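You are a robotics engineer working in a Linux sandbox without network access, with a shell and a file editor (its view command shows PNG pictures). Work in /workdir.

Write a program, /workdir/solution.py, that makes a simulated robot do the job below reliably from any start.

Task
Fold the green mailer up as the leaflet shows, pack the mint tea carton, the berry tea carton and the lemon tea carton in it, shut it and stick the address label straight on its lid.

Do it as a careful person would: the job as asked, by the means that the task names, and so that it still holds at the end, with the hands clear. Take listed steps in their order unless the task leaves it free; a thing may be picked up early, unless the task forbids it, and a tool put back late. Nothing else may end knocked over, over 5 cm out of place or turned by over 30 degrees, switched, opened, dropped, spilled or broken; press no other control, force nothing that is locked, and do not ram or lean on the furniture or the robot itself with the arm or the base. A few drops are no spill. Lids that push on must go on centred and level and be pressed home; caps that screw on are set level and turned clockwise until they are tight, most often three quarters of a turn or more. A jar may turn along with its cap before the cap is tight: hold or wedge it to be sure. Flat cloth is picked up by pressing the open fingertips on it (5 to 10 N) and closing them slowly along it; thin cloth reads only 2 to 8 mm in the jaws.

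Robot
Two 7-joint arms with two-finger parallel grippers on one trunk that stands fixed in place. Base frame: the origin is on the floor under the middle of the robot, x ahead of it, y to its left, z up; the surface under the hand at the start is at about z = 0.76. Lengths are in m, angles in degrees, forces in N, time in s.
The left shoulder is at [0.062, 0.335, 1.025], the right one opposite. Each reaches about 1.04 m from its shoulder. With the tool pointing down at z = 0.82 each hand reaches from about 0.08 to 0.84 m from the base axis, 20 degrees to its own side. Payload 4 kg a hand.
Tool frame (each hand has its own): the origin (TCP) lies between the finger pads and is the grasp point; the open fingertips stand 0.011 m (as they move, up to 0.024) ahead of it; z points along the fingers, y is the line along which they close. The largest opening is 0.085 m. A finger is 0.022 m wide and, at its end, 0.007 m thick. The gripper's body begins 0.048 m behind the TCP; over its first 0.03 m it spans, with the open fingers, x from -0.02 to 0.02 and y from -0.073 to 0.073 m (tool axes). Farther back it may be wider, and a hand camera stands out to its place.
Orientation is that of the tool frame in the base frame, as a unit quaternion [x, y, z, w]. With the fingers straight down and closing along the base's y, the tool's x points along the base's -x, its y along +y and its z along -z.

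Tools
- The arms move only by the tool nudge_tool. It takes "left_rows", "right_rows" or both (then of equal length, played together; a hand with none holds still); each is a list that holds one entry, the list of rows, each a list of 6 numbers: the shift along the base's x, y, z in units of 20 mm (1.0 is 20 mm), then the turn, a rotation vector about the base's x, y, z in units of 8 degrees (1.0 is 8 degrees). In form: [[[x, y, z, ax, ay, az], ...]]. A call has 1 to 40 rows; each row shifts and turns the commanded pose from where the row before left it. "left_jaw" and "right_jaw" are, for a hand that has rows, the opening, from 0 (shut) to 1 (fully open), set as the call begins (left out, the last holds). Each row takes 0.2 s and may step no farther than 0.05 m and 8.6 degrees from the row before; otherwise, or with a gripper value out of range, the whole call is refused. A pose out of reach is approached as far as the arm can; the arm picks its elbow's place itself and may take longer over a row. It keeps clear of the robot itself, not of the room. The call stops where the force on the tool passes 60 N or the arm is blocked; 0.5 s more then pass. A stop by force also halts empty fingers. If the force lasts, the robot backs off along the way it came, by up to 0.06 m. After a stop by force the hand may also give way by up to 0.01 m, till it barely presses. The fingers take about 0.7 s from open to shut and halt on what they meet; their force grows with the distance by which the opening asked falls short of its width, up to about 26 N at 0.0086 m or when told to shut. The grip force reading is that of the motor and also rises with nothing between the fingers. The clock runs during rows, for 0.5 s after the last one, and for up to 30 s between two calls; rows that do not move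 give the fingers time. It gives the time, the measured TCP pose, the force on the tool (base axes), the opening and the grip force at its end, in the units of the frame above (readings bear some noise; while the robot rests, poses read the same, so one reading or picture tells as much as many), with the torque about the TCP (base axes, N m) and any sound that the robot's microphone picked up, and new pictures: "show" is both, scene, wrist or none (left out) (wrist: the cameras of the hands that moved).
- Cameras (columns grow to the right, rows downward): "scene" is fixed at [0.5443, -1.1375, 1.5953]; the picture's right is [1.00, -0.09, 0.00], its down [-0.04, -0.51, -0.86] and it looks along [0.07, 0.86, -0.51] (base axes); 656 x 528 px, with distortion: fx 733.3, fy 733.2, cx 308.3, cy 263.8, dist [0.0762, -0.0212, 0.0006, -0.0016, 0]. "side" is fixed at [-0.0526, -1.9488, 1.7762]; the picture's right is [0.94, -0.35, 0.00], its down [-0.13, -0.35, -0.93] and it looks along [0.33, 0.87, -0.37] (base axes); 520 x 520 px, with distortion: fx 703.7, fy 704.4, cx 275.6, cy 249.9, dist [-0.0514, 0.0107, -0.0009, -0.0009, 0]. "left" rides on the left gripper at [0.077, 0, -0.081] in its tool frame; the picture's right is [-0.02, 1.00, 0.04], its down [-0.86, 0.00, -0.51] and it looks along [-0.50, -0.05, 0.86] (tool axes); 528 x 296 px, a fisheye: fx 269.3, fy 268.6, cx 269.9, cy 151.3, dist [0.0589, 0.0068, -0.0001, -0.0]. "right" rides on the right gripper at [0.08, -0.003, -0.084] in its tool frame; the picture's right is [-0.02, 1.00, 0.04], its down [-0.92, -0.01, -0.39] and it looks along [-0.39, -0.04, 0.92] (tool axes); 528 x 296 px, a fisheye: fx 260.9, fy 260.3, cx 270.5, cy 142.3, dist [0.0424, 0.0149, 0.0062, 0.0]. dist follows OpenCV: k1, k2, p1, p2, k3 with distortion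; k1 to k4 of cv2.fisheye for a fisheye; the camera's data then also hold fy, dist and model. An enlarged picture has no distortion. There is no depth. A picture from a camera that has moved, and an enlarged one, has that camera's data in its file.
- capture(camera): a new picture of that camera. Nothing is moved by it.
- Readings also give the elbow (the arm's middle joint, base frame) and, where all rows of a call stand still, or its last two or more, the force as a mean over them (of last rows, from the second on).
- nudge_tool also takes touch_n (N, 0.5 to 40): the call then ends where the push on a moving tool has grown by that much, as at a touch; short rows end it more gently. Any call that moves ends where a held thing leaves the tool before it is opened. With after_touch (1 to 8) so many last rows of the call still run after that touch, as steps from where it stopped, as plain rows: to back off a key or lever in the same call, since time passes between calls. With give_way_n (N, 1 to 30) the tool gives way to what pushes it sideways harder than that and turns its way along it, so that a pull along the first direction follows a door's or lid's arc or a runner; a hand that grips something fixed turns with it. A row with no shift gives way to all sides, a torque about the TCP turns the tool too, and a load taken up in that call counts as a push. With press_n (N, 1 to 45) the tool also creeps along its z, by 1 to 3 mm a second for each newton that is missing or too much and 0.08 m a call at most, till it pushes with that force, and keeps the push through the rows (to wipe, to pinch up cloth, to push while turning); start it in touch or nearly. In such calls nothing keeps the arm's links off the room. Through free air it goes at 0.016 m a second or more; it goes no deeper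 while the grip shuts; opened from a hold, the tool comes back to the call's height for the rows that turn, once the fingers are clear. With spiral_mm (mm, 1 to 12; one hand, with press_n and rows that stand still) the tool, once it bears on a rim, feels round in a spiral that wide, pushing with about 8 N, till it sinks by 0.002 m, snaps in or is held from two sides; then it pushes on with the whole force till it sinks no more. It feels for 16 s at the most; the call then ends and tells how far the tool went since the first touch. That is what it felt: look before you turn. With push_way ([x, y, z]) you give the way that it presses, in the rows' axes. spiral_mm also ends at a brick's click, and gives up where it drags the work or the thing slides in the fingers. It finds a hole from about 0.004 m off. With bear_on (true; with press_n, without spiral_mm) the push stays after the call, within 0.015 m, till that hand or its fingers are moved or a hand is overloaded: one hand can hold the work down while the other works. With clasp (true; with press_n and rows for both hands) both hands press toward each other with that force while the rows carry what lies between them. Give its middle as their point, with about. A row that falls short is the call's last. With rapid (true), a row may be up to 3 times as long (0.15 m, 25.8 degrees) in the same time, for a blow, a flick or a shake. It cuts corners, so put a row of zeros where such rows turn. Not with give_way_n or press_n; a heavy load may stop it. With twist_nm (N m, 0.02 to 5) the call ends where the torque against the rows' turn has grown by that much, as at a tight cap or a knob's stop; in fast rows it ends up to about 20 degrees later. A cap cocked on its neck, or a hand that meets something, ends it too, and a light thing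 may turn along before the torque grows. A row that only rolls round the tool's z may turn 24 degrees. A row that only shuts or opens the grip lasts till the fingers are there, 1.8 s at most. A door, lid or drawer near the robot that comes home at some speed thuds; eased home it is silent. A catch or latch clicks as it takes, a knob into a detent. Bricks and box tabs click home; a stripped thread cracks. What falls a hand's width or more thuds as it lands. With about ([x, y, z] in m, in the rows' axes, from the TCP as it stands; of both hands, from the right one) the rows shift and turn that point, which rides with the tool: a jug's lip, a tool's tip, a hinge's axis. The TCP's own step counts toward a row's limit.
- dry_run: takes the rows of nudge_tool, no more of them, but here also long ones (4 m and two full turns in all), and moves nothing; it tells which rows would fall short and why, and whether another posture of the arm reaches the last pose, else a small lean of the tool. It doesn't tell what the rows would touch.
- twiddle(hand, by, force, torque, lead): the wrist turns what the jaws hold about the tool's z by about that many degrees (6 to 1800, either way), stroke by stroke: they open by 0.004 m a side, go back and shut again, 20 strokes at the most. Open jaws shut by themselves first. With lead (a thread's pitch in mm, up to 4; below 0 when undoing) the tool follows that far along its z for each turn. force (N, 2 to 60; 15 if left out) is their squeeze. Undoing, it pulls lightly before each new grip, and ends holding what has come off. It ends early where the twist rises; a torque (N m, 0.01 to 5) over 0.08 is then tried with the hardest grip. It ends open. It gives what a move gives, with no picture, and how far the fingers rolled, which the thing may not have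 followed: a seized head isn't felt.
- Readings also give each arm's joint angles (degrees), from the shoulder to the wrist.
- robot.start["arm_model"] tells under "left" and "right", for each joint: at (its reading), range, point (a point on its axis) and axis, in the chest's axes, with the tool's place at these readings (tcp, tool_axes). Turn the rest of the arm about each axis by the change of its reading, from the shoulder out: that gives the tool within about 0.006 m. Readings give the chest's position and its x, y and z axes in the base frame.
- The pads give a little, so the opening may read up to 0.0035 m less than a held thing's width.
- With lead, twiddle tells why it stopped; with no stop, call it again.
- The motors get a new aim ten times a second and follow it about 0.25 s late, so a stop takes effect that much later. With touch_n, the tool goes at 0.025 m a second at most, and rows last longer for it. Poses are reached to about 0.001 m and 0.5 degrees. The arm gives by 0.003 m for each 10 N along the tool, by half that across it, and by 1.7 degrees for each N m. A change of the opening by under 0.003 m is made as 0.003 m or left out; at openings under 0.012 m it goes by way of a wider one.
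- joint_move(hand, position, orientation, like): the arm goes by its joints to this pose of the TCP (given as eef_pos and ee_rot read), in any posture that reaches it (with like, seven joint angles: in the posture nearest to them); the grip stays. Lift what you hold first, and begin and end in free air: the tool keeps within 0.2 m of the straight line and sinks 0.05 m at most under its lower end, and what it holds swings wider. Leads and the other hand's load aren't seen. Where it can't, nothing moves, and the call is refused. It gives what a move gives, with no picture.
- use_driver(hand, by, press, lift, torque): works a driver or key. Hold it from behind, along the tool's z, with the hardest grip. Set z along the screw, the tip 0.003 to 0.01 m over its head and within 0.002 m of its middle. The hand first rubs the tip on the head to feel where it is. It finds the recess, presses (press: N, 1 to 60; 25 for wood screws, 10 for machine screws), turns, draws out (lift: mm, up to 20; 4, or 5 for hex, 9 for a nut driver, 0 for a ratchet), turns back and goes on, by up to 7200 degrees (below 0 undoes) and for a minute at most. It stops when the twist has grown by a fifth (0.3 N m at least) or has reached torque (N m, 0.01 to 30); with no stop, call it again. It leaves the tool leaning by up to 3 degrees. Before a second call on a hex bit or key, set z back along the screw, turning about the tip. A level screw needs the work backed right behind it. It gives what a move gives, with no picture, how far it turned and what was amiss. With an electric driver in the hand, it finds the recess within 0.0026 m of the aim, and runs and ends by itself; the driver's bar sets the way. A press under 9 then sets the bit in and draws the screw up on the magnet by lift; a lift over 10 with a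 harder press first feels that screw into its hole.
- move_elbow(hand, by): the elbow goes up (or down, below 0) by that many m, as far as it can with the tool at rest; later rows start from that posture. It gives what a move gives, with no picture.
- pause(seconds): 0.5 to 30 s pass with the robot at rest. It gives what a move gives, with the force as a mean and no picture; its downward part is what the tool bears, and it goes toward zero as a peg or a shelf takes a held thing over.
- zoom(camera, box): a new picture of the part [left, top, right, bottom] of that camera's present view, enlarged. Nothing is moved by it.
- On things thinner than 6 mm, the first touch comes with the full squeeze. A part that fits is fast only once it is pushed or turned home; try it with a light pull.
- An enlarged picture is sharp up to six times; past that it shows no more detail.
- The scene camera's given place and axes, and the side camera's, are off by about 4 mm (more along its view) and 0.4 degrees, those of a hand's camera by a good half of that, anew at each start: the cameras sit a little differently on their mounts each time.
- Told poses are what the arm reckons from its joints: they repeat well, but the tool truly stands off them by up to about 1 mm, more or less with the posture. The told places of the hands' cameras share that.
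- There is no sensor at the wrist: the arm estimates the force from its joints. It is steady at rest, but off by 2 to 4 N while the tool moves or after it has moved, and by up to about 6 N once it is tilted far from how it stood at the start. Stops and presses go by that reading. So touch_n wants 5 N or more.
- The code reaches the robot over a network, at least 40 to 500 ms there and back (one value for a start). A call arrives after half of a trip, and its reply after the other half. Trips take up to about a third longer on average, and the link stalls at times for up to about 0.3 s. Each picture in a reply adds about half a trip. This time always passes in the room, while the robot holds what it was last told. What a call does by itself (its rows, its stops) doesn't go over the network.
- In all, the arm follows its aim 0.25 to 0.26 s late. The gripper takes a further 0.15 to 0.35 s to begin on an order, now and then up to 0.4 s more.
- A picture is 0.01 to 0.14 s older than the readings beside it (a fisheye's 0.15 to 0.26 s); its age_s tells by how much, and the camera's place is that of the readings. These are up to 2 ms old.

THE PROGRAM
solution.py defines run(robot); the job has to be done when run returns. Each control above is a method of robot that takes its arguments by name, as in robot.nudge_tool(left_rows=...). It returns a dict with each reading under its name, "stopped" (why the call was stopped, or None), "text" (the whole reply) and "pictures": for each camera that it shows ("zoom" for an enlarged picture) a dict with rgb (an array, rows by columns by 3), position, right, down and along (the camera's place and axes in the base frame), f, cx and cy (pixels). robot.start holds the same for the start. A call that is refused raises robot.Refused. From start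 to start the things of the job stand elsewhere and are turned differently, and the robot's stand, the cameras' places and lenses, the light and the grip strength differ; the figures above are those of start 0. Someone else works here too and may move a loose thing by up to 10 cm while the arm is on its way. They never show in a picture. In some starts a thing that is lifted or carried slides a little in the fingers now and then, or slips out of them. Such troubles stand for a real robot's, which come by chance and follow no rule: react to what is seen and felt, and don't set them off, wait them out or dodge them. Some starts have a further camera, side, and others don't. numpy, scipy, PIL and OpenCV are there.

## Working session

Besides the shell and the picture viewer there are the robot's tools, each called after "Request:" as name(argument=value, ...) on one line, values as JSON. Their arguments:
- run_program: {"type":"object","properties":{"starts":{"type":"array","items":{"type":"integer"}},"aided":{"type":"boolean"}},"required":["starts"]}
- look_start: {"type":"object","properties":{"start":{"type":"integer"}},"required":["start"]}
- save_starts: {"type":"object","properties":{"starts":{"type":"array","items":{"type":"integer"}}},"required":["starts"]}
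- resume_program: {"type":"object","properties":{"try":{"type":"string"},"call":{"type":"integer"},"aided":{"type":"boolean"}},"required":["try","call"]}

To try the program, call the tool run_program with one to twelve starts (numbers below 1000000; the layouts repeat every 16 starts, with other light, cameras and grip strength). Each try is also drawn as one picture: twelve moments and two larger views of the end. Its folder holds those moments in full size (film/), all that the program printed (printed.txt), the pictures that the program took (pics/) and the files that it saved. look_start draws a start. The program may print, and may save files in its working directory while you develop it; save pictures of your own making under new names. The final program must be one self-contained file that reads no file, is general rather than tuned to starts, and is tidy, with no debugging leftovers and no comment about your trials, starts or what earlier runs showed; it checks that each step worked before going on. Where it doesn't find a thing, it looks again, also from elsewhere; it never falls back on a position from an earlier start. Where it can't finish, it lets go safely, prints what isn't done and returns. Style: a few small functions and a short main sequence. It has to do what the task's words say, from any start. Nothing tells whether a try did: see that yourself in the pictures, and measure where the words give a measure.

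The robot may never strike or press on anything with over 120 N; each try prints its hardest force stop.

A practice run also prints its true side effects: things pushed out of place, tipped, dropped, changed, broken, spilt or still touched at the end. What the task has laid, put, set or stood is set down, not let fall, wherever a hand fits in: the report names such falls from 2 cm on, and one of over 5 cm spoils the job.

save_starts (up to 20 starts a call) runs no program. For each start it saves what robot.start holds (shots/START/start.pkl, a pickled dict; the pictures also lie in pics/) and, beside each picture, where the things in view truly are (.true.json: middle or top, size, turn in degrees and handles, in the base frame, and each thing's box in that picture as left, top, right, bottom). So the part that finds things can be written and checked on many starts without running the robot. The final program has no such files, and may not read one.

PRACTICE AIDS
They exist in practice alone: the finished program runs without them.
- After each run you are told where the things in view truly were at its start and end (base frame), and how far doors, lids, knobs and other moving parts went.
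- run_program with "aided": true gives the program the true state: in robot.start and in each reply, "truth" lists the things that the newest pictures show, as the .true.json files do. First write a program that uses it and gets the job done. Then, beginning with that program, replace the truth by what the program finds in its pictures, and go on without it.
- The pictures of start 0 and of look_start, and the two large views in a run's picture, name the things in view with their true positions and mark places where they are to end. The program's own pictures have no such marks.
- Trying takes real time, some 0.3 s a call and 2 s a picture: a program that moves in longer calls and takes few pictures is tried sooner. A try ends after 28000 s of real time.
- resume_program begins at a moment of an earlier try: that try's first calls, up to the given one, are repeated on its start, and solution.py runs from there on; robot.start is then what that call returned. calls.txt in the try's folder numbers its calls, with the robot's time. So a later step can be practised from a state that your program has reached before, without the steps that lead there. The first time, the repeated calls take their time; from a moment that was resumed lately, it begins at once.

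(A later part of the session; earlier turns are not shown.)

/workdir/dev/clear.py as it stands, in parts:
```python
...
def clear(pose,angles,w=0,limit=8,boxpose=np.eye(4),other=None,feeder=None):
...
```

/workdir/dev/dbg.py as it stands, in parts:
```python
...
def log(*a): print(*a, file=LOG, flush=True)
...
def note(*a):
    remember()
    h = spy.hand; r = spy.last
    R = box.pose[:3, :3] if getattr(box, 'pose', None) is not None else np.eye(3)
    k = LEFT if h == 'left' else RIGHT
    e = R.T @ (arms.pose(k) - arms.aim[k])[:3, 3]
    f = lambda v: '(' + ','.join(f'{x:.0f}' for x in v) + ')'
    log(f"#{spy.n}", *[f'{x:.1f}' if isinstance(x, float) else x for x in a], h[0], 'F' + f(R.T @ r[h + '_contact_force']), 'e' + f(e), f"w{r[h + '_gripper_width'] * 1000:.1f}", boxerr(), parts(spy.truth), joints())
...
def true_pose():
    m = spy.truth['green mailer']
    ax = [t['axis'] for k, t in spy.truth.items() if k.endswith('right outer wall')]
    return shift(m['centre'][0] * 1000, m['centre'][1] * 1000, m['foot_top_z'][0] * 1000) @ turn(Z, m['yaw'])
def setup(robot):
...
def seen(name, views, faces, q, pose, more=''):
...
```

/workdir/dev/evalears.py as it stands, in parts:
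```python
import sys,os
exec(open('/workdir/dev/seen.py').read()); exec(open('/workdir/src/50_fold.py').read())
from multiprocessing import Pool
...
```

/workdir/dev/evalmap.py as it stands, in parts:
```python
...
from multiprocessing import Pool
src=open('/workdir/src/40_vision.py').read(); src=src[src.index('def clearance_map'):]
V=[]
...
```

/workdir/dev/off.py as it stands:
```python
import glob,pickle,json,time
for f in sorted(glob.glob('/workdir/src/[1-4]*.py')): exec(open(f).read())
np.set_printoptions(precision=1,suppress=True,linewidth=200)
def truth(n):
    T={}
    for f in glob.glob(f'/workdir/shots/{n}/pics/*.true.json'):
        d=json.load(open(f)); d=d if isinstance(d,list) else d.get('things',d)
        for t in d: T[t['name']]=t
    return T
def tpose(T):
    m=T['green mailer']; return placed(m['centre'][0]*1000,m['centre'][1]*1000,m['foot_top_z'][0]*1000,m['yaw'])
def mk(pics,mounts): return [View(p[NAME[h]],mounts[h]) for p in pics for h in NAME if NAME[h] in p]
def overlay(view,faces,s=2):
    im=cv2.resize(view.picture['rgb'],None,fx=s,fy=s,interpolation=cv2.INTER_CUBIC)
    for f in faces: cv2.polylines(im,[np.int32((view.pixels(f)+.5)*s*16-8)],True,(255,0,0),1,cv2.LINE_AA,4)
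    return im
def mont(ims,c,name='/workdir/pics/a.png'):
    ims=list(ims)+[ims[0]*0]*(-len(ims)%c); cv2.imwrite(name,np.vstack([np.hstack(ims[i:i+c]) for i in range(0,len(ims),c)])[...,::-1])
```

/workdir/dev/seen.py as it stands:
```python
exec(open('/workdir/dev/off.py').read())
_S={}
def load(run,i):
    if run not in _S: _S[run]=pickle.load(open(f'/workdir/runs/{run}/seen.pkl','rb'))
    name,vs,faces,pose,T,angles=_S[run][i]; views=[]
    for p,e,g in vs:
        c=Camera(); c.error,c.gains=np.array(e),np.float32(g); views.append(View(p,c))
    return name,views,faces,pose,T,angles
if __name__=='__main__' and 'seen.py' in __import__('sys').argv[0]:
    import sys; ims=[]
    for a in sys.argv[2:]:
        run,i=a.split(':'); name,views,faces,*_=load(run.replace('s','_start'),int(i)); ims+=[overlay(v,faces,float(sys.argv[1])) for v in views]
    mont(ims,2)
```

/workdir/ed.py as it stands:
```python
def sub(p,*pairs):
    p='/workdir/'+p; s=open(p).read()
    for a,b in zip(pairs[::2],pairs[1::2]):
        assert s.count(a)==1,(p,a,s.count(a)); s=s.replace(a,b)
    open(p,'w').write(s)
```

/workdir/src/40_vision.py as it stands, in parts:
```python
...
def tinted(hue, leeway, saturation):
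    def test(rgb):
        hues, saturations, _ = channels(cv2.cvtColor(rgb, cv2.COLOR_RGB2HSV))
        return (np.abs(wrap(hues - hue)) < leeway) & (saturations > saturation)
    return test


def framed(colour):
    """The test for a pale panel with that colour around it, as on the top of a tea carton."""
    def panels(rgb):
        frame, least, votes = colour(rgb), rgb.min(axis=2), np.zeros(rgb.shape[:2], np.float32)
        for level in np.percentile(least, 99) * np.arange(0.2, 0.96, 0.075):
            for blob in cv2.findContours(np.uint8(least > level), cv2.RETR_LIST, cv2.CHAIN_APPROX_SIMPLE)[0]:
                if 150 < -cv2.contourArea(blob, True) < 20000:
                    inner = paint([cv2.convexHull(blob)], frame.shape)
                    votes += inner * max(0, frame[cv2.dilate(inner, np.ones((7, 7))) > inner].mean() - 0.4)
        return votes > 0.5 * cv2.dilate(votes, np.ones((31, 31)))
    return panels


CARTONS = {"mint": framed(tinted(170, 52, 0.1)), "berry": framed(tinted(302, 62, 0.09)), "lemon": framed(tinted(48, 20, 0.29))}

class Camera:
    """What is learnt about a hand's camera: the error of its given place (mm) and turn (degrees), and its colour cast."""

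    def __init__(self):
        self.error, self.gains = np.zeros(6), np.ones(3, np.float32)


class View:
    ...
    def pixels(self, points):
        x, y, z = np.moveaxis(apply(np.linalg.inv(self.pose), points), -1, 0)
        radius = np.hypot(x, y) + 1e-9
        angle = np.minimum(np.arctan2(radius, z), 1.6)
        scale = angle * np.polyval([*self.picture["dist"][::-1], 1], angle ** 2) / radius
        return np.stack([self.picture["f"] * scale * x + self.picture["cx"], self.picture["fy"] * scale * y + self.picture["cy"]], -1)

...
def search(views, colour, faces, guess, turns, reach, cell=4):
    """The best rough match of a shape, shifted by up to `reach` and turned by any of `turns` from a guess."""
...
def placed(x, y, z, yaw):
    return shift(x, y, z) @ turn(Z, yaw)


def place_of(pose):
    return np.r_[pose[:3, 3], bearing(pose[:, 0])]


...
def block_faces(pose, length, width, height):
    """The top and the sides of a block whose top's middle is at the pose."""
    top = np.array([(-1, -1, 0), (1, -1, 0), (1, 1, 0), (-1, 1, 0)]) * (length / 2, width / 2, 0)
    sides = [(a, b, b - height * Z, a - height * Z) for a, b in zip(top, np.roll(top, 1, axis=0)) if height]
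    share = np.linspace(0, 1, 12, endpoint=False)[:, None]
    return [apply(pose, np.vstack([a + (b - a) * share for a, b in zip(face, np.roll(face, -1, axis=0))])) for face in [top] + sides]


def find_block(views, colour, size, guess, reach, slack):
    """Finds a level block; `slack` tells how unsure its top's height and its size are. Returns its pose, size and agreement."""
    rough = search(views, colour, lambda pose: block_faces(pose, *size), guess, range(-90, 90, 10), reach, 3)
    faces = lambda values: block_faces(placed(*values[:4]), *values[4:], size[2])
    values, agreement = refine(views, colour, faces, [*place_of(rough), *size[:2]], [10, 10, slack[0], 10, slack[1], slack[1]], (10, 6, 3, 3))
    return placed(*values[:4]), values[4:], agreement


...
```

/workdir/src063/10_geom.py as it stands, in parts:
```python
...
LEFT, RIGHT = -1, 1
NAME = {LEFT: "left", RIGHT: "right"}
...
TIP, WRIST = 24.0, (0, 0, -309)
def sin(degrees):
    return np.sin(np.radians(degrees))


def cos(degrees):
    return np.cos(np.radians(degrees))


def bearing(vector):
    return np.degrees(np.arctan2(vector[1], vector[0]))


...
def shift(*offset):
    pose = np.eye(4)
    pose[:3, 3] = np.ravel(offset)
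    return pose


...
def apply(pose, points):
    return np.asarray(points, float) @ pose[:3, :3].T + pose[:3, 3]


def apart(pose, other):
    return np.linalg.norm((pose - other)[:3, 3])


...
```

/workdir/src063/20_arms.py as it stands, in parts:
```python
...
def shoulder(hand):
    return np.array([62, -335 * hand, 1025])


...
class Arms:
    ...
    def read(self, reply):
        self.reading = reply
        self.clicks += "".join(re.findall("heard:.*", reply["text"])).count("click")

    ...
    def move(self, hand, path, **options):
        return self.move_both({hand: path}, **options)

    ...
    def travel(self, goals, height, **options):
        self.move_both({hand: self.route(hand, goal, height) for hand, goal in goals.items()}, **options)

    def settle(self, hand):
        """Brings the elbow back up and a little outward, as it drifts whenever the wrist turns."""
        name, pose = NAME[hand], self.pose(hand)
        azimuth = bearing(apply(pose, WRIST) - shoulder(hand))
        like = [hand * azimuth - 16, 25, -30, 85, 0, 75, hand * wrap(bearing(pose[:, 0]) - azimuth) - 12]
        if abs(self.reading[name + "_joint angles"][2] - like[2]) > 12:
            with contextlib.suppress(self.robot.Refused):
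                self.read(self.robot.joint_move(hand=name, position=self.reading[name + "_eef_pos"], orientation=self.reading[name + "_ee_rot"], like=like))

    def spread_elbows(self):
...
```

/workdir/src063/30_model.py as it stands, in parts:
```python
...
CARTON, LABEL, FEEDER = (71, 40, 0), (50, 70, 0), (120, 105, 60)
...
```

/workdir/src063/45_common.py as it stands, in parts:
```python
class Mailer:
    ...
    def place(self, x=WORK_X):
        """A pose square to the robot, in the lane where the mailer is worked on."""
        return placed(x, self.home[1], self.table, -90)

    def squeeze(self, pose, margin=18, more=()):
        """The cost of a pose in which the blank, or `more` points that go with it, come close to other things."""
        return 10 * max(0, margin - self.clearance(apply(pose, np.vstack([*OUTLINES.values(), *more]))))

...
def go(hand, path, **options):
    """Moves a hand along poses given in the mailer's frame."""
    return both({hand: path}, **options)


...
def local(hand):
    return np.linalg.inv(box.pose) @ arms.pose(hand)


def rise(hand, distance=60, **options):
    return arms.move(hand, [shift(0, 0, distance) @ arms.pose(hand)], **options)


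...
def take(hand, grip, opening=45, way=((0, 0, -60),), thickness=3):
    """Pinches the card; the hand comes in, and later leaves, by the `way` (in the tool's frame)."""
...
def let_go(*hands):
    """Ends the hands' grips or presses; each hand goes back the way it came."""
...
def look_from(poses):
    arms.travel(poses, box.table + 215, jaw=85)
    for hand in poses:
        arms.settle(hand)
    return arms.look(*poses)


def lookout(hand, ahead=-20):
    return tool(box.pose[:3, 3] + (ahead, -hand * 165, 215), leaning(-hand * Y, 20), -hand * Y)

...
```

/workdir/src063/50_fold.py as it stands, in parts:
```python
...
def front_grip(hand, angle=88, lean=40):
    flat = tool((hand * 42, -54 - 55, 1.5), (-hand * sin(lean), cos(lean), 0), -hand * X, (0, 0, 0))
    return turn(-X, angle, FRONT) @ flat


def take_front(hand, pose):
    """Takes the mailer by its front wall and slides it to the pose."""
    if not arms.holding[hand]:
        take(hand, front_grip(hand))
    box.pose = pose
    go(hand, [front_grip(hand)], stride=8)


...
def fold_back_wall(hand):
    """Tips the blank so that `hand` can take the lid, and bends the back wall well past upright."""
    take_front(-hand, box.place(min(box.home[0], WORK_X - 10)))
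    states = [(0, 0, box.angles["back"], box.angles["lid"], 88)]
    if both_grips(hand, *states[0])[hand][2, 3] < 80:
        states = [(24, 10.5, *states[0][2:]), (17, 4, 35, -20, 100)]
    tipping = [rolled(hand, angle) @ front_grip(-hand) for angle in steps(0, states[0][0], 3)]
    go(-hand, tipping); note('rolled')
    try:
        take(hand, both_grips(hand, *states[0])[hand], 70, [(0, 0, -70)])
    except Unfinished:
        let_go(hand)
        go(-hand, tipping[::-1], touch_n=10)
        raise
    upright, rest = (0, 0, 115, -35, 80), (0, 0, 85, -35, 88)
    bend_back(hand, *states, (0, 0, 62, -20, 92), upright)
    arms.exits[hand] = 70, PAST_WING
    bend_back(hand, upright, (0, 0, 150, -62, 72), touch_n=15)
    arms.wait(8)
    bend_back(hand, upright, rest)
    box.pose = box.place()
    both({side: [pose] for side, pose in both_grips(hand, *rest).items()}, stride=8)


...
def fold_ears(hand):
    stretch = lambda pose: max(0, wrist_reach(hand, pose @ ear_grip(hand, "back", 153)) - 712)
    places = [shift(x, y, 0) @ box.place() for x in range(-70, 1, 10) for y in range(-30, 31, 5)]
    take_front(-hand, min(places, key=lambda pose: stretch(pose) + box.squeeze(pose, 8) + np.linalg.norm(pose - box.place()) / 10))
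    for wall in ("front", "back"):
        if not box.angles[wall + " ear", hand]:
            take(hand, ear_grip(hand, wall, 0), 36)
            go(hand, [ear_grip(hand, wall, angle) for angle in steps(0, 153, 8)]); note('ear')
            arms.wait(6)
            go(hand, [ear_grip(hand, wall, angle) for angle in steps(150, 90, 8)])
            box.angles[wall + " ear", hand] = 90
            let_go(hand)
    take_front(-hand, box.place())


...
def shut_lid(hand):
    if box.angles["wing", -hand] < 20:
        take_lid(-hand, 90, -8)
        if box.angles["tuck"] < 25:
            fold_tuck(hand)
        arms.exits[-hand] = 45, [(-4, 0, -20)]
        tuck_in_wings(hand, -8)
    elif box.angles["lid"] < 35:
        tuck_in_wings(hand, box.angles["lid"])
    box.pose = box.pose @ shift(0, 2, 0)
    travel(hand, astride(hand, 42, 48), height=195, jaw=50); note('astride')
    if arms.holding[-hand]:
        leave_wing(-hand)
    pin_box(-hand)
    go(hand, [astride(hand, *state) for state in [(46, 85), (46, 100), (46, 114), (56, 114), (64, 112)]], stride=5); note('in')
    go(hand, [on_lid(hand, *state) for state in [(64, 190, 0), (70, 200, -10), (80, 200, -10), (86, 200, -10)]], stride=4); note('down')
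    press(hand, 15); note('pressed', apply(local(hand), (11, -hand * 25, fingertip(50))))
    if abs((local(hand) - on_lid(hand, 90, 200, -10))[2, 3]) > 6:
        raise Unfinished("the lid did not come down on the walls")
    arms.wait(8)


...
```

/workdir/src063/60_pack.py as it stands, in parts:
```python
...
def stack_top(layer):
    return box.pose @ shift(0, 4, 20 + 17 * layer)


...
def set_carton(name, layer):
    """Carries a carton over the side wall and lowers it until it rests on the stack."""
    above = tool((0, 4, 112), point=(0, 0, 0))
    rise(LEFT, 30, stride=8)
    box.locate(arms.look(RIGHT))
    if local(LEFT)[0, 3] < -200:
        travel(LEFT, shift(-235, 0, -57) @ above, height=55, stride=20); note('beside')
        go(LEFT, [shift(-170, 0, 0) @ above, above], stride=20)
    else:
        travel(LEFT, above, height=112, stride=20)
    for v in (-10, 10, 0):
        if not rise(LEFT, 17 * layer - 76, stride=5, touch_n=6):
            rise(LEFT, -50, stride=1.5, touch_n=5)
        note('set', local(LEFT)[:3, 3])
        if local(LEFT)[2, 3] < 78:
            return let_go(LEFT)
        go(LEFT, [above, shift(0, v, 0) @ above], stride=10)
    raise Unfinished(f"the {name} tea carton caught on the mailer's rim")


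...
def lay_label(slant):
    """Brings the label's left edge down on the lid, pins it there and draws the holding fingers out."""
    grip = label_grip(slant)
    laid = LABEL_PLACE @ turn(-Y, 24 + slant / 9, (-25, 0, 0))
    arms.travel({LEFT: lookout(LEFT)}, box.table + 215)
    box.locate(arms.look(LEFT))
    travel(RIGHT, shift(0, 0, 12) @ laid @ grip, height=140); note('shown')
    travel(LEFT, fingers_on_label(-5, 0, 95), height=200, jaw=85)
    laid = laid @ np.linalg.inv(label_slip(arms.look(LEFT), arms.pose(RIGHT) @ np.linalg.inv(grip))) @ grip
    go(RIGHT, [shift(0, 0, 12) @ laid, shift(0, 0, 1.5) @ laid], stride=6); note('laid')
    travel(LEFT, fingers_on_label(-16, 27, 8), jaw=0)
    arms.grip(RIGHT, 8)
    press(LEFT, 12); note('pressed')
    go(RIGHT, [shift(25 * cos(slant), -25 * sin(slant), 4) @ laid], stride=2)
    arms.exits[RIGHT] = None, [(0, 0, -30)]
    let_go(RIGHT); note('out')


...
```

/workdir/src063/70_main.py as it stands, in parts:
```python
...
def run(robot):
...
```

```bash
cd /workdir && python3 - <<'E'
from ed import sub
sub('src/20_arms.py',
'''    def settle(self, hand):
        """Brings the elbow back up and a little outward, as it drifts whenever the wrist turns."""
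        name, pose = NAME[hand], self.pose(hand)
        azimuth = bearing(apply(pose, WRIST) - shoulder(hand))
''','''    def settle(self, hand, pose):
        """Brings the arm at this pose back into its usual posture, from which it drifts whenever the wrist turns."""
        name, azimuth = NAME[hand], bearing(apply(pose, WRIST) - shoulder(hand))
''',
'''        if abs(self.reading[name + "_joint angles"][2] - like[2]) > 12:
            with contextlib.suppress(self.robot.Refused):
                self.read(self.robot.joint_move(hand=name, position=self.reading[name + "_eef_pos"], orientation=self.reading[name + "_ee_rot"], like=like))
''','''        position, orientation = (pose[:3, 3] / 1000).tolist(), Rotation.from_matrix(pose[:3, :3]).as_quat().tolist()
        if any(np.abs(np.subtract(self.reading[name + "_joint angles"], like)) > (90, 90, 12, 90, 60, 70, 90)):
            with contextlib.suppress(self.robot.Refused):
                self.read(self.robot.joint_move(hand=name, position=position, orientation=orientation, like=like))
''')
sub('src/45_common.py',
'''    arms.travel(poses, box.table + 215, jaw=85)
    for hand in poses:
        arms.settle(hand)
''','''    try:
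        arms.travel(poses, box.table + 215, jaw=85)
    except Unfinished:
        if any(local(hand)[2, 3] < 180 for hand in poses):
            raise
    for hand, pose in poses.items():
        arms.settle(hand, pose)
''')
sub('src/50_fold.py',
'''def take_front(hand, pose):
    """Takes the mailer by its front wall and slides it to the pose."""
    if not arms.holding[hand]:
        take(hand, front_grip(hand))
    box.pose = pose
    go(hand, [front_grip(hand)], stride=8)
''','''def take_front(hand, *path):
    """Takes the mailer by its front wall and slides it along the path."""
    if not arms.holding[hand]:
        take(hand, front_grip(hand))
    box.pose = path[-1]
    arms.move(hand, [pose @ front_grip(hand) for pose in path], stride=8)
''',
'''    take_front(-hand, min(places, key=lambda pose: stretch(pose) + box.squeeze(pose, 8) + np.linalg.norm(pose - box.place()) / 10))
''','''    near = min(places, key=lambda pose: stretch(pose) + box.squeeze(pose, 8) + apart(pose, box.place()) / 10)
    take_front(-hand, box.place(near[0, 3]), near)
''',
'''            let_go(hand)
    take_front(-hand, box.place())
''','''            let_go(hand)
    take_front(-hand, box.place(near[0, 3]), box.place())
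''',
'(56, 114), (64, 112)]','(56, 114), (60, 112), (60, 104)]')
sub('src/60_pack.py',
'box.pose @ shift(0, 4, 20 + 17 * layer)','box.pose @ shift(0, 8, 20 + 17 * layer)',
'            rise(LEFT, -50, stride=1.5, touch_n=5)\n','            go(LEFT, [shift(0, 4, z) @ local(LEFT) for z in (0, -50)], stride=1.5, touch_n=5)\n',
'''    go(RIGHT, [shift(25 * cos(slant), -25 * sin(slant), 4) @ laid], stride=2)
    arms.exits[RIGHT] = None, [(0, 0, -30)]
    let_go(RIGHT); note('out')
''','''    del arms.exits[RIGHT]
    go(RIGHT, [shift(25 * cos(slant), -25 * sin(slant), 4) @ laid, shift(52, 0, 17) @ laid], stride=2); note('out')
''')
E
grep -n "set \|see .* te q" runs/063_start9090/log.txt | cut -c1-120 | tail -12; grep -h "see .* te q" runs/063_*/log.txt runs/062_*/log.txt | awk '{print}' | python3 -c "
import sys,re,numpy as np
R=[]
for l in sys.stdin:
    m=re.search(r'q=([\d.]+) \[(.*?)\].*\[(.*?)\]',l); q=float(m[1]); p=np.array(m[2].split(),float); s=np.array(m[3].split(),float)
    if q>.5 and abs(p[0])<30 and abs(p[1])<30: R.append(np.r_[q,p,s])
R=np.array(R); np.set_printoptions(precision=1,suppress=True); print(len(R)); print(np.percentile(R,[0,5,50,95,100],axis=0))"; python3 - <<'E'
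exec(open('/workdir/dev/off.py').read())
for n in range(16):
    T=truth(n); print(n,[np.round(np.multiply(t['size'],1000)).tolist() for k,t in T.items() if k.endswith('tea carton')])
E
```

```text
67:#229 [20] see mint te q=1.00 [-329.1   90.6   25.5   11.6]  [74.8 41.2]
68:#232 [21] see mint te q=0.83 [-329.2   92.    24.7   11.4]  [74.6 41. ]
73:#243 set [ 0.1  4.6 25.8] l F(-0,0,3) e(0,0,0) w50.3   
74:#248 [23] see mint te q=1.00 [  0.1   4.5  20.5 -90.1]  [74.2 40.6]
81:#265 set [-0.1  4.4 41.2] l F(-1,-1,2) e(0,0,0) w50.3   
89:#287 set [ 1.1  4.5 57.5] l F(-1,0,3) e(0,0,0) w50.7   
16
[[  0.6  -0.9  -9.6  19.1 -90.7  65.9  36.2]
 [  0.7  -0.5  -1.9  19.1 -90.5  66.   36.2]
 [  1.    0.1   4.   20.1 -89.9  71.5  39.3]
 [  1.    1.5   6.   21.   89.9  75.8  46.3]
 [  1.    1.8   8.3  21.9  89.9  77.8  49.1]]
0 [[82.0, 49.0, 17.0], [82.0, 49.0, 17.0], [82.0, 49.0, 17.0]]
1 [[86.0, 51.0, 16.0], [86.0, 51.0, 16.0], [86.0, 51.0, 16.0]]
2 [[86.0, 52.0, 16.0], [86.0, 52.0, 16.0], [86.0, 52.0, 16.0]]
3 [[85.0, 51.0, 17.0], [85.0, 51.0, 17.0], [85.0, 51.0, 17.0]]
4 [[75.0, 45.0, 18.0], [75.0, 45.0, 18.0], [75.0, 45.0, 18.0]]
5 [[85.0, 51.0, 18.0], [85.0, 51.0, 18.0], [85.0, 51.0, 18.0]]
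6 [[82.0, 49.0, 16.0], [82.0, 49.0, 16.0], [82.0, 49.0, 16.0]]
7 [[80.0, 48.0, 16.0], [80.0, 48.0, 16.0], [80.0, 48.0, 16.0]]
8 [[76.0, 45.0, 18.0], [76.0, 45.0, 18.0], [76.0, 45.0, 18.0]]
9 [[86.0, 52.0, 16.0], [86.0, 52.0, 16.0], [86.0, 52.0, 16.0]]
10 [[77.0, 46.0, 16.0], [77.0, 46.0, 16.0], [77.0, 46.0, 16.0]]
11 [[82.0, 49.0, 16.0], [82.0, 49.0, 16.0], [82.0, 49.0, 16.0]]
12 [[83.0, 50.0, 16.0], [83.0, 50.0, 16.0], [83.0, 50.0, 16.0]]
13 [[75.0, 45.0, 17.0], [75.0, 45.0, 17.0], [75.0, 45.0, 17.0]]
14 [[77.0, 46.0, 17.0], [77.0, 46.0, 17.0], [77.0, 46.0, 17.0]]
15 [[83.0, 50.0, 16.0], [83.0, 50.0, 16.0], [83.0, 50.0, 16.0]]
```

```bash
cd /workdir && python3 - <<'E'
from ed import sub
sub('src/60_pack.py',
'            go(LEFT, [shift(0, 4, z) @ local(LEFT) for z in (0, -50)], stride=1.5, touch_n=5)\n','            go(LEFT, [shift(0, 4, 0) @ local(LEFT)], stride=2)\n            rise(LEFT, -50, stride=1.5, touch_n=5)\n')
E
./mk.sh x1 && python3 -m pyflakes solution.py 2>/dev/null | head; cat dev/evalcarton.py | head -30; time python3 dev/evalcarton.py 2>&1 | tail -15
```

```text
exec(open('/workdir/dev/seen.py').read())
import os,sys
from multiprocessing import Pool
HUE={'mint':(170,52),'berry':(302,65),'lemon':(48,18)}
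def job(run):
    out=[]
    S=pickle.load(open(f'/workdir/runs/{run}/seen.pkl','rb'))
    for i,s in enumerate(S):
        if 'carton' not in s[0]: continue
        name,views,faces,pose,T,ang=load(run,i); v=views[0]; rgb=v.rgb; n=name.split()[0]; hue,lee=HUE[n]
        hues,sat,_=channels(cv2.cvtColor(rgb,cv2.COLOR_RGB2HSV)); least=rgb.min(axis=2); p99=np.percentile(least,99)
        true=paint([v.pixels(faces[0])],least.shape); okh=np.abs((hues-hue+180)%360-180)<lee
        ths=(.2,.25,.3,.42) if n=='lemon' else (.05,.07,.09,.12)
        best=np.zeros(4); false=np.zeros(4); hs=None
        for k in (.25,.35,.45,.55,.65,.75):
            for blob in cv2.findContours(np.uint8(least>k*p99),cv2.RETR_LIST,cv2.CHAIN_APPROX_SIMPLE)[0]:
                a=-cv2.contourArea(blob,True)
                if 150<a<20000:
                    inner=paint([cv2.convexHull(blob)],least.shape); ring=cv2.dilate(inner,np.ones((7,7)))>inner
                    sh=np.array([(okh&(sat>t))[ring].mean() for t in ths]); iou=(inner*true).sum()/np.maximum(inner,true).sum()
                    if iou>0.7:
                        if sh[0]>=best[0]: hs=(np.median(hues[ring]),np.median(sat[ring]))
                        best=np.maximum(best,sh)
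                    elif iou<0.02 and a>500: false=np.maximum(false,sh)
        if hs: out.append((n,run[:3]+'s'+run[9:]+':%d'%i,best,false,hs))
    return out
runs=[os.path.basename(d) for d in sorted(glob.glob('/workdir/runs/0[5-9]*_start*')) if os.path.basename(d)>='052' and os.path.exists(d+'/seen.pkl')]
R=sum(Pool(4).map(job,runs),[])
np.set_printoptions(precision=2)
for n in HUE:
mint 115 hue [148.91 154.   168.85 189.16 197.12] sat [0.2  0.23 0.3  0.45]
  true min [0.76 0.74 0.72 0.68] 5% [0.86 0.86 0.86 0.83] n false>.4 [59 54 46 38] ['052s16:20', '052s16:21', '052s16:23', '052s20:27', '052s25:30', '053s17:20', '053s17:21', '053s17:23'] weak []
berry 139 hue [278.15 287.18 313.76 328.5  335.58] sat [0.15 0.18 0.25 0.39]
  true min [0.7  0.69 0.66 0.59] 5% [0.79 0.77 0.76 0.73] n false>.4 [43 33 14  4] ['052s20:28', '053s20:24', '054s19:25', '054s19:26', '054s19:28', '054s29:25', '054s29:28', '056s30:24'] weak []
lemon 117 hue [36.09 38.25 46.69 54.66 56.52] sat [0.37 0.41 0.53 0.66]
  true min [0.79 0.78 0.71 0.29] 5% [0.94 0.86 0.76 0.5 ] n false>.4 [69 62 42 11] ['052s20:33', '052s20:34', '052s20:37', '053s20:28', '053s20:29', '053s20:31', '053s22:31', '053s22:33'] weak []
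real	0m7.564s
user	0m12.316s
sys	0m1.561s
```

```bash
cd /workdir && cat > dev/regcarton.py <<'E'
exec(open('/workdir/dev/seen.py').read())
import os,sys,re
from multiprocessing import Pool
def job(run):
    out=[]; S=pickle.load(open(f'/workdir/runs/{run}/seen.pkl','rb')); Q={int(m[1]):float(m[2]) for m in re.finditer(r'\[(\d+)\] see .*? q=([\d.]+)',open(f'/workdir/runs/{run}/log.txt').read())}
    for i,s in enumerate(S):
        if 'carton' not in s[0]: continue
        name,views,faces,pose,T,ang=load(run,i); v=views[0]; n=name.split()[0]
        h=v.pose[2,3]-pose[2,3]; tcp=apply(v.pose,(0,0,0))
        p,size,q=find_block(views,CARTONS[n],CARTON,shift(9,-12,0)@pose,270 if h>260 else 132,(2,3))
        out.append((run[:3]+'s'+run[9:]+':%d'%i,n,Q[i],q,np.linalg.norm((p-pose)[:2,3]),size[0]*0.68-T[name]['size'][1]*1000 if name in T else np.nan, np.linalg.norm(p[:2,3]-np.multiply(T[name]['centre'][:2],1000)) if name in T else np.nan))
    _S.clear(); return out
runs=[os.path.basename(d) for d in sorted(glob.glob('/workdir/runs/0[5-9]*_start*')) if os.path.basename(d)>='053' and os.path.exists(d+'/seen.pkl')]
R=sum(Pool(2).map(job,runs),[]); print(len(R))
for r in R:
    if r[3]<0.65 or r[4]>4: print(r[0],r[1],np.round(r[2:],2))
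A=np.array([r[2:] for r in R if r[3]>.5]); print(np.nanpercentile(A,[0,5,50,95,100],axis=0))
E
time python3 dev/regcarton.py
```

```text
409
053s20:31 lemon [  0.8   0.6 128.4   3.1 129.8]
053s22:30 lemon [ 0.9  0.4 25.9 -0.8 28.3]
054s24:27 berry [ 0.   1.  41.8  0.6  1.6]
054s24:28 berry [  0.    0.   79.2   3.3 358.4]
054s24:29 berry [  0.    0.  271.7   3.3 452.5]
054s24:30 berry [  0.    0.   73.    3.3 406.4]
054s24:31 berry [  0.    0.  292.2   3.3 414. ]
054s24:32 berry [  0.    0.8 168.6   5.1   2.9]
054s24:33 berry [  0.    0.  188.9   3.3 575.9]
054s24:34 berry [  0.    0.  390.4   3.3 487.9]
054s24:35 berry [  0.    0.  324.1   3.3 620.4]
054s24:36 berry [  0.    0.  226.3   3.3 439. ]
054s24:37 berry [  0.    0.8 274.2   4.8   2.7]
056s28:23 mint [ 0.5  0.9 37.5 -1.8  2.2]
062s1025:27 berry [0.5 0.9 5.4 nan nan]
062s4021:29 lemon [  0.    0.8 220.2   nan   nan]
062s4021:30 lemon [  0.    1.  105.2   nan   nan]
062s4021:31 lemon [  0.    0.  199.5   nan   nan]
062s4021:33 lemon [  0.    0.5 127.1   nan   nan]
062s4021:34 lemon [  0.    0.3 275.2   nan   nan]
062s4021:35 lemon [  0.    0.9 306.9   nan   nan]
062s4021:36 lemon [  0.    1.  207.3   nan   nan]
062s4021:37 lemon [  0.    0.  270.6   nan   nan]
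062s4021:39 lemon [  0.    0.5 128.3   nan   nan]
062s4021:40 lemon [  0.    1.  244.3   nan   nan]
062s4021:41 lemon [ 0.   0.8 62.7  nan  nan]
062s4021:42 lemon [  0.    1.  258.1   nan   nan]
062s4021:43 lemon [  0.    0.  222.5   nan   nan]
062s6026:31 lemon [  0.    0.  282.6   nan   nan]
063s9005:24 mint [0.9 0.7 2.3 nan nan]
063s9064:25 berry [  0.    0.8 115.3   nan   nan]
063s9064:27 berry [  0.    0.8 114.3   nan   nan]
063s9064:28 berry [  0.    1.  294.2   nan   nan]
063s9064:30 berry [  0.    0.8 114.    nan   nan]
063s9064:32 berry [  0.    0.8 124.1   nan   nan]
063s9064:34 berry [  0.    0.8 115.7   nan   nan]
063s9064:36 berry [  0.    0.8 116.3   nan   nan]
063s9064:37 berry [  0.    1.  361.9   nan   nan]
063s9064:39 berry [  0.    0.8 120.3   nan   nan]
063s9064:40 berry [ 0.   1.  89.2  nan  nan]
063s9064:42 berry [  0.    0.8 115.2   nan   nan]
063s9064:44 berry [  0.    0.8 114.8   nan   nan]
063s9064:45 berry [  0.    0.9 286.3   nan   nan]
063s9064:47 berry [  0.    0.8 117.6   nan   nan]
063s9064:49 berry [  0.    0.8 120.5   nan   nan]
063s9064:51 berry [  0.    0.8 119.    nan   nan]
063s9064:53 berry [  0.    0.8 113.9   nan   nan]
063s9064:54 berry [  0.    0.  225.9   nan   nan]
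063s9064:56 berry [  0.    0.8 115.8   nan   nan]
063s9064:58 berry [  0.    0.8 123.7   nan   nan]
063s9064:60 berry [  0.    0.8 115.    nan   nan]
063s9064:62 berry [  0.    0.8 112.8   nan   nan]
063s9064:63 berry [ 0.  0.  0. nan nan]
063s9064:65 berry [  0.    0.9 117.7   nan   nan]
063s9064:66 berry [ 0.   1.  82.5  nan  nan]
063s9064:68 berry [  0.    0.8 115.5   nan   nan]
063s9064:70 berry [  0.    0.8 117.6   nan   nan]
063s9064:71 berry [  0.    0.2 347.8   nan   nan]
063s9064:73 berry [  0.    0.8 115.2   nan   nan]
063s9064:75 berry [  0.    0.8 124.2   nan   nan]
063s9064:79 berry [  0.    0.8 118.8   nan   nan]
063s9064:81 berry [  0.    0.8 122.2   nan   nan]
063s9064:86 lemon [  0.    0.9 269.4   nan   nan]
[[  0.    0.5   0.   -2.3   0.1]
 [  0.    0.8   0.   -1.6   0.2]
 [  1.    1.    0.3  -0.4   1.1]
 [  1.    1.  118.9   1.6   3.3]
 [  1.    1.  361.9   5.1 129.8]]
real	0m32.666s
user	0m51.344s
sys	0m2.078s
```

```bash
cd /workdir && cat > /tmp/t.py <<'E'
exec(open('/workdir/dev/seen.py').read())
ims=[]
for run,i in (('053_start20',31),('053_start22',30),('062_start4021',33)):
    name,views,faces,pose,T,ang=load(run,i); v=views[0]
    m=CARTONS['lemon'](v.rgb); f=tinted(48,20,.29)(v.rgb)
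    ims+=[overlay(v,faces,1),np.uint8(np.dstack([m*255,f*255,m*255]))]
mont(ims,2)
E
python3 /tmp/t.py
```

```text
(no output)
```

View /workdir/pics/a.png

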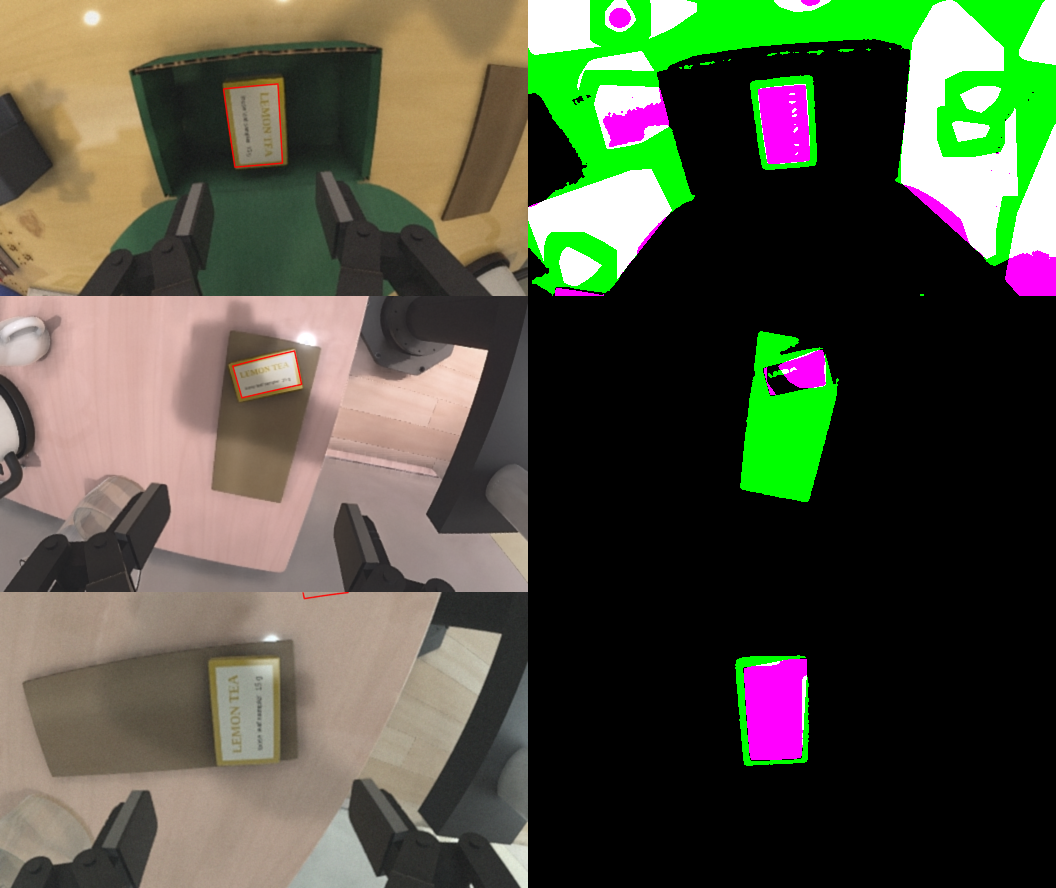

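```bash
cd /workdir && cat > dev/regcarton.py <<'E'
exec(open('/workdir/dev/seen.py').read())
import os,sys,re
from multiprocessing import Pool
src=open('/workdir/src/40_vision.py').read(); src=src[src.index('def framed'):src.index('class Camera')]
V=[]
for a,b in eval(sys.argv[1]):
    assert a in src; exec(src.replace(a,b)); V.append(CARTONS)
def job(run):
    out=[]; S=pickle.load(open(f'/workdir/runs/{run}/seen.pkl','rb')); Q={int(m[1]):float(m[2]) for m in re.finditer(r'\[(\d+)\] see .*? q=([\d.]+)',open(f'/workdir/runs/{run}/log.txt').read())}
    for i,s in enumerate(S):
        if 'carton' not in s[0]: continue
        name,views,faces,pose,T,ang=load(run,i); v=views[0]; n=name.split()[0]
        if name in T: t=T[name]; pose=placed(t['centre'][0]*1000,t['centre'][1]*1000,t['foot_top_z'][1]*1000,t['yaw'])
        elif Q[i]<=.5:
            j=next((j for j in range(i,len(S)) if S[j][0]==name and Q[j]>.8),None)
            if j is None: continue
            pose=S[j][3]
        px=v.pixels(block_faces(pose,80,48,0)[0])
        if px.min()<3 or px[:,0].max()>524 or px[:,1].max()>215: continue
        m=next(S[j][3] for j in range(i,-1,-1) if S[j][0]=='mailer'); inside=np.abs(m-pose)[:2,3].max()<60
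        h=v.pose[2,3]-pose[2,3]; r=[]
        for C in V:
            p,size,q=find_block(views,C[n],CARTON,shift(9,-12,0)@pose,30 if inside else 270 if h>260 else 132,(2,3))
            r.append((q,np.linalg.norm((p-pose)[:2,3]),size[0]*0.68-T[name]['size'][1]*1000 if name in T and not inside and h<260 else np.nan))
        out.append((run[:3]+'s'+run[9:]+':%d'%i+n[0],r))
    _S.clear(); return out
runs=[os.path.basename(d) for d in sorted(glob.glob('/workdir/runs/0[5-9]*_start*')) if os.path.basename(d)>='052' and os.path.exists(d+'/seen.pkl')]
R=sum(Pool(2).map(job,runs),[]); print(len(R)); np.set_printoptions(precision=2)
for k in range(len(V)):
    A=np.array([r[k] for _,r in R]); print(k,'q',np.percentile(A[:,0],[1,5,25]),'err',np.percentile(A[:,1],[50,95,99]),'width',np.nanpercentile(A[:,2],[0,5,50,95,100]),[(n,round(r[k][0],2),round(r[k][1])) for n,r in R if r[k][0]<.6 or r[k][1]>6][:8])
E
time python3 dev/regcarton.py "[('.mean() - 0.4)','.mean() - 0.4)'),('.mean() - 0.4)','.mean() - 0.4) ** 2'),('.mean() - 0.4)','.mean() - 0.4) ** 3'),('.mean() - 0.4)','.mean() - 0.4) ** 2 * (cv2.contourArea(blob) > 0.7 * np.prod(cv2.minAreaRect(blob)[1]))')]" | sed 's/np.float64//g'
```

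```text
400
0 q [0.71 0.77 0.96] err [0.58 2.63 4.22] width [-1.38 -1.05 -0.23  0.36  2.57] [('062s4021:41l', (0.85), 6)]
1 q [0.71 0.77 0.96] err [0.58 2.7  5.54] width [-1.34 -1.05 -0.23  0.36  2.57] [('062s4021:41l', (0.85), 6), ('063s9064:23m', (0.94), 13)]
2 q [0.71 0.77 0.96] err [0.61 2.91 5.54] width [-1.34 -1.05 -0.23  0.36  2.57] [('062s4021:41l', (0.85), 6), ('063s9064:23m', (0.94), 11)]
3 q [0.71 0.77 0.96] err [0.6  2.84 5.71] width [-1.34 -1.05 -0.23  0.36  2.57] [('062s4021:41l', (0.85), 6), ('063s9064:23m', (0.94), 11), ('063s9064:43b', (0.0), 227)]
real	1m53.890s
user	3m30.643s
sys	0m6.308s
```

```bash
cd /workdir && cat > /tmp/t.py <<'E'
exec(open('/workdir/dev/seen.py').read())
src=open('/workdir/src/40_vision.py').read(); src=src[src.index('def framed'):src.index('class Camera')]
V=[]
for b in ('',' ** 2'):
    exec(src.replace('.mean() - 0.4)','.mean() - 0.4)'+b)); V.append(CARTONS)
ims=[]
for run,i,n in (('053_start22',30,'lemon'),('063_start9064',23,'mint')):
    name,views,faces,pose,T,ang=load(run,i); v=views[0]
    for C in V:
        p,size,q=find_block(views,C[n],CARTON,shift(9,-12,0)@pose,60,(2,3)); print(run,place_of(p),size,q)
        im=overlay(v,block_faces(p,*size,0),1); m=C[n](v.rgb); cv2.drawContours(im,cv2.findContours(np.uint8(m),1,1)[0],-1,(0,0,255),1); ims.append(cv2.resize(im[20:200,160:380],None,fx=2,fy=2))
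mont(ims,2)
E
python3 /tmp/t.py
```

```text
053_start22 [ 522.   171.7  788.8 -156.2] [70.9 41.5] 0.3958333333333333
053_start22 [ 546.   181.6  789.1 -162.2] [75.3 39.7] 0.8333333333333334
063_start9064 [505.1  44.7 781.4 179.7] [73.7 36.9] 0.7291666666666666
063_start9064 [520.8  44.6 780.5 179.4] [67.2 37.1] 0.9375
```

View /workdir/pics/a.png

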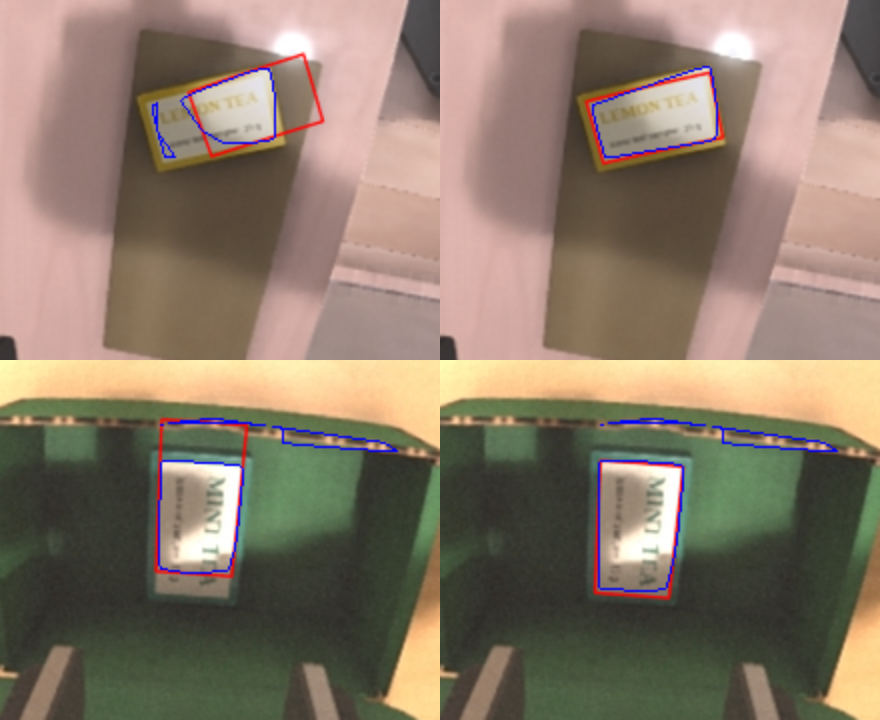

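```bash
cd /workdir && python3 - <<'E'
from ed import sub
sub('src/40_vision.py','.mean() - 0.4)','.mean() - 0.4) ** 2')
E
./mk.sh x1 && echo built && diff -r src063 src | grep '^>' | cut -c1-170; cat dev/fake.py | head -30; python3 -c "print([n%16 for n in (10006,10013,10008,10002,10007,10009,10012,10014,10015)])"
```

```text
built
>     def settle(self, hand, pose):
>         """Brings the arm at this pose back into its usual posture, from which it drifts whenever the wrist turns."""
>         name, azimuth = NAME[hand], bearing(apply(pose, WRIST) - shoulder(hand))
>         position, orientation = (pose[:3, 3] / 1000).tolist(), Rotation.from_matrix(pose[:3, :3]).as_quat().tolist()
>         if any(np.abs(np.subtract(self.reading[name + "_joint angles"], like)) > (90, 90, 12, 90, 60, 70, 90)):
>                 self.read(self.robot.joint_move(hand=name, position=position, orientation=orientation, like=like))
>         for level in np.percentile(least, 99) * np.arange(0.2, 0.96, 0.075):
>                     votes += inner * max(0, frame[cv2.dilate(inner, np.ones((7, 7))) > inner].mean() - 0.4) ** 2
>     """A function that tells how far points lie from the cartons and the dark things beside the flat mailer."""
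>     for colour in CARTONS.values():
>         carton, _, agreement = find_block(views[::2], colour, CARTON, shift(pose[:3, 3] + (0, 330, 24)), 180, (2, 3))
>         free &= agreement * paint(map(cells, block_faces(carton, 100, 70, 0)), grid.shape) < 0.5
>     try:
>         arms.travel(poses, box.table + 215, jaw=85)
>     except Unfinished:
>         if any(local(hand)[2, 3] < 180 for hand in poses):
>             raise
>     for hand, pose in poses.items():
>         arms.settle(hand, pose)
> def take_front(hand, *path):
>     """Takes the mailer by its front wall and slides it along the path."""
>     box.pose = path[-1]
>     arms.move(hand, [pose @ front_grip(hand) for pose in path], stride=8)
>     near = min(places, key=lambda pose: stretch(pose) + box.squeeze(pose, 8) + apart(pose, box.place()) / 10)
>     take_front(-hand, box.place(near[0, 3]), near)
>     take_front(-hand, box.place(near[0, 3]), box.place())
>     go(hand, [astride(hand, *state) for state in [(46, 85), (46, 100), (46, 114), (56, 114), (60, 112), (60, 104)]], stride=5); note('in')
>     return box.pose @ shift(0, 8, 20 + 17 * layer)
>             go(LEFT, [shift(0, 4, 0) @ local(LEFT)], stride=2)
>     del arms.exits[RIGHT]
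>     go(RIGHT, [shift(25 * cos(slant), -25 * sin(slant), 4) @ laid, shift(52, 0, 17) @ laid], stride=2); note('out')
import glob,sys,inspect
for f in sorted(glob.glob('/workdir/src/*.py')): exec(open(f).read())
np.set_printoptions(precision=0,suppress=True,linewidth=200)
note=log=seen=lambda *a,**k:None
REC=[]; JW=[]; JAW={1:85,-1:85}
class FakeArms(Arms):
    def __init__(s):
        s.aim={h:tool((500,-h*200,1000),-Z,h*Y) for h in NAME}; s.exits={}; s.holding={1:0,-1:0}; s.clicks=0; s.reading={n+'_joint angles':[0]*7 for n in NAME.values()}
    def pose(s,h): return s.aim[h]
    def force(s,h): return np.zeros(3)
    def opening(s,h): return 3
    def move_both(s,paths,stride=30,**k):
        if k.get('jaw') is not None: JAW.update(dict.fromkeys(paths,k['jaw']))
        names=[f.function for f in inspect.stack()[1:9]]
        step=next((n for n in names if n not in('move','go','both','travel','take','rise','press','<lambda>','grip','pinch')),'?')
        for st in s.track(paths,30):
            for h in paths: REC.append((step+('*' if 'travel' in names else ''),h,st[h])); JW.append(JAW[h])
        s.aim=dict(s.aim); s.aim.update({h:p[-1] for h,p in paths.items() if len(p)})
        return k.get("touch_n",99)<10
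    def route(s,h,goal,height): return [shift(0,0,max(0,height-goal[2,3]))@goal,goal]
    def travel(s,goals,height,**k):
        for h,g in goals.items():
            REC.append(('up*',h,shift(0,0,max(0,height-s.aim[h][2,3]))@s.aim[h])); JW.append(JAW[h]); s.aim[h]=s.route(h,g,height)[0]
        s.move_both({h:s.route(h,g,height) for h,g in goals.items()})
    def grip(s,h,o): JAW[h]=o; return 3
    def wait(s,t): pass
    def look(s,*h): return []
def pinch(h,*a): JAW[h]=3
def _loc(s,v,shapes=({},)): s.angles|=shapes[0]; return True
Mailer.locate=_loc
[6, 13, 8, 2, 7, 9, 12, 14, 15]
```

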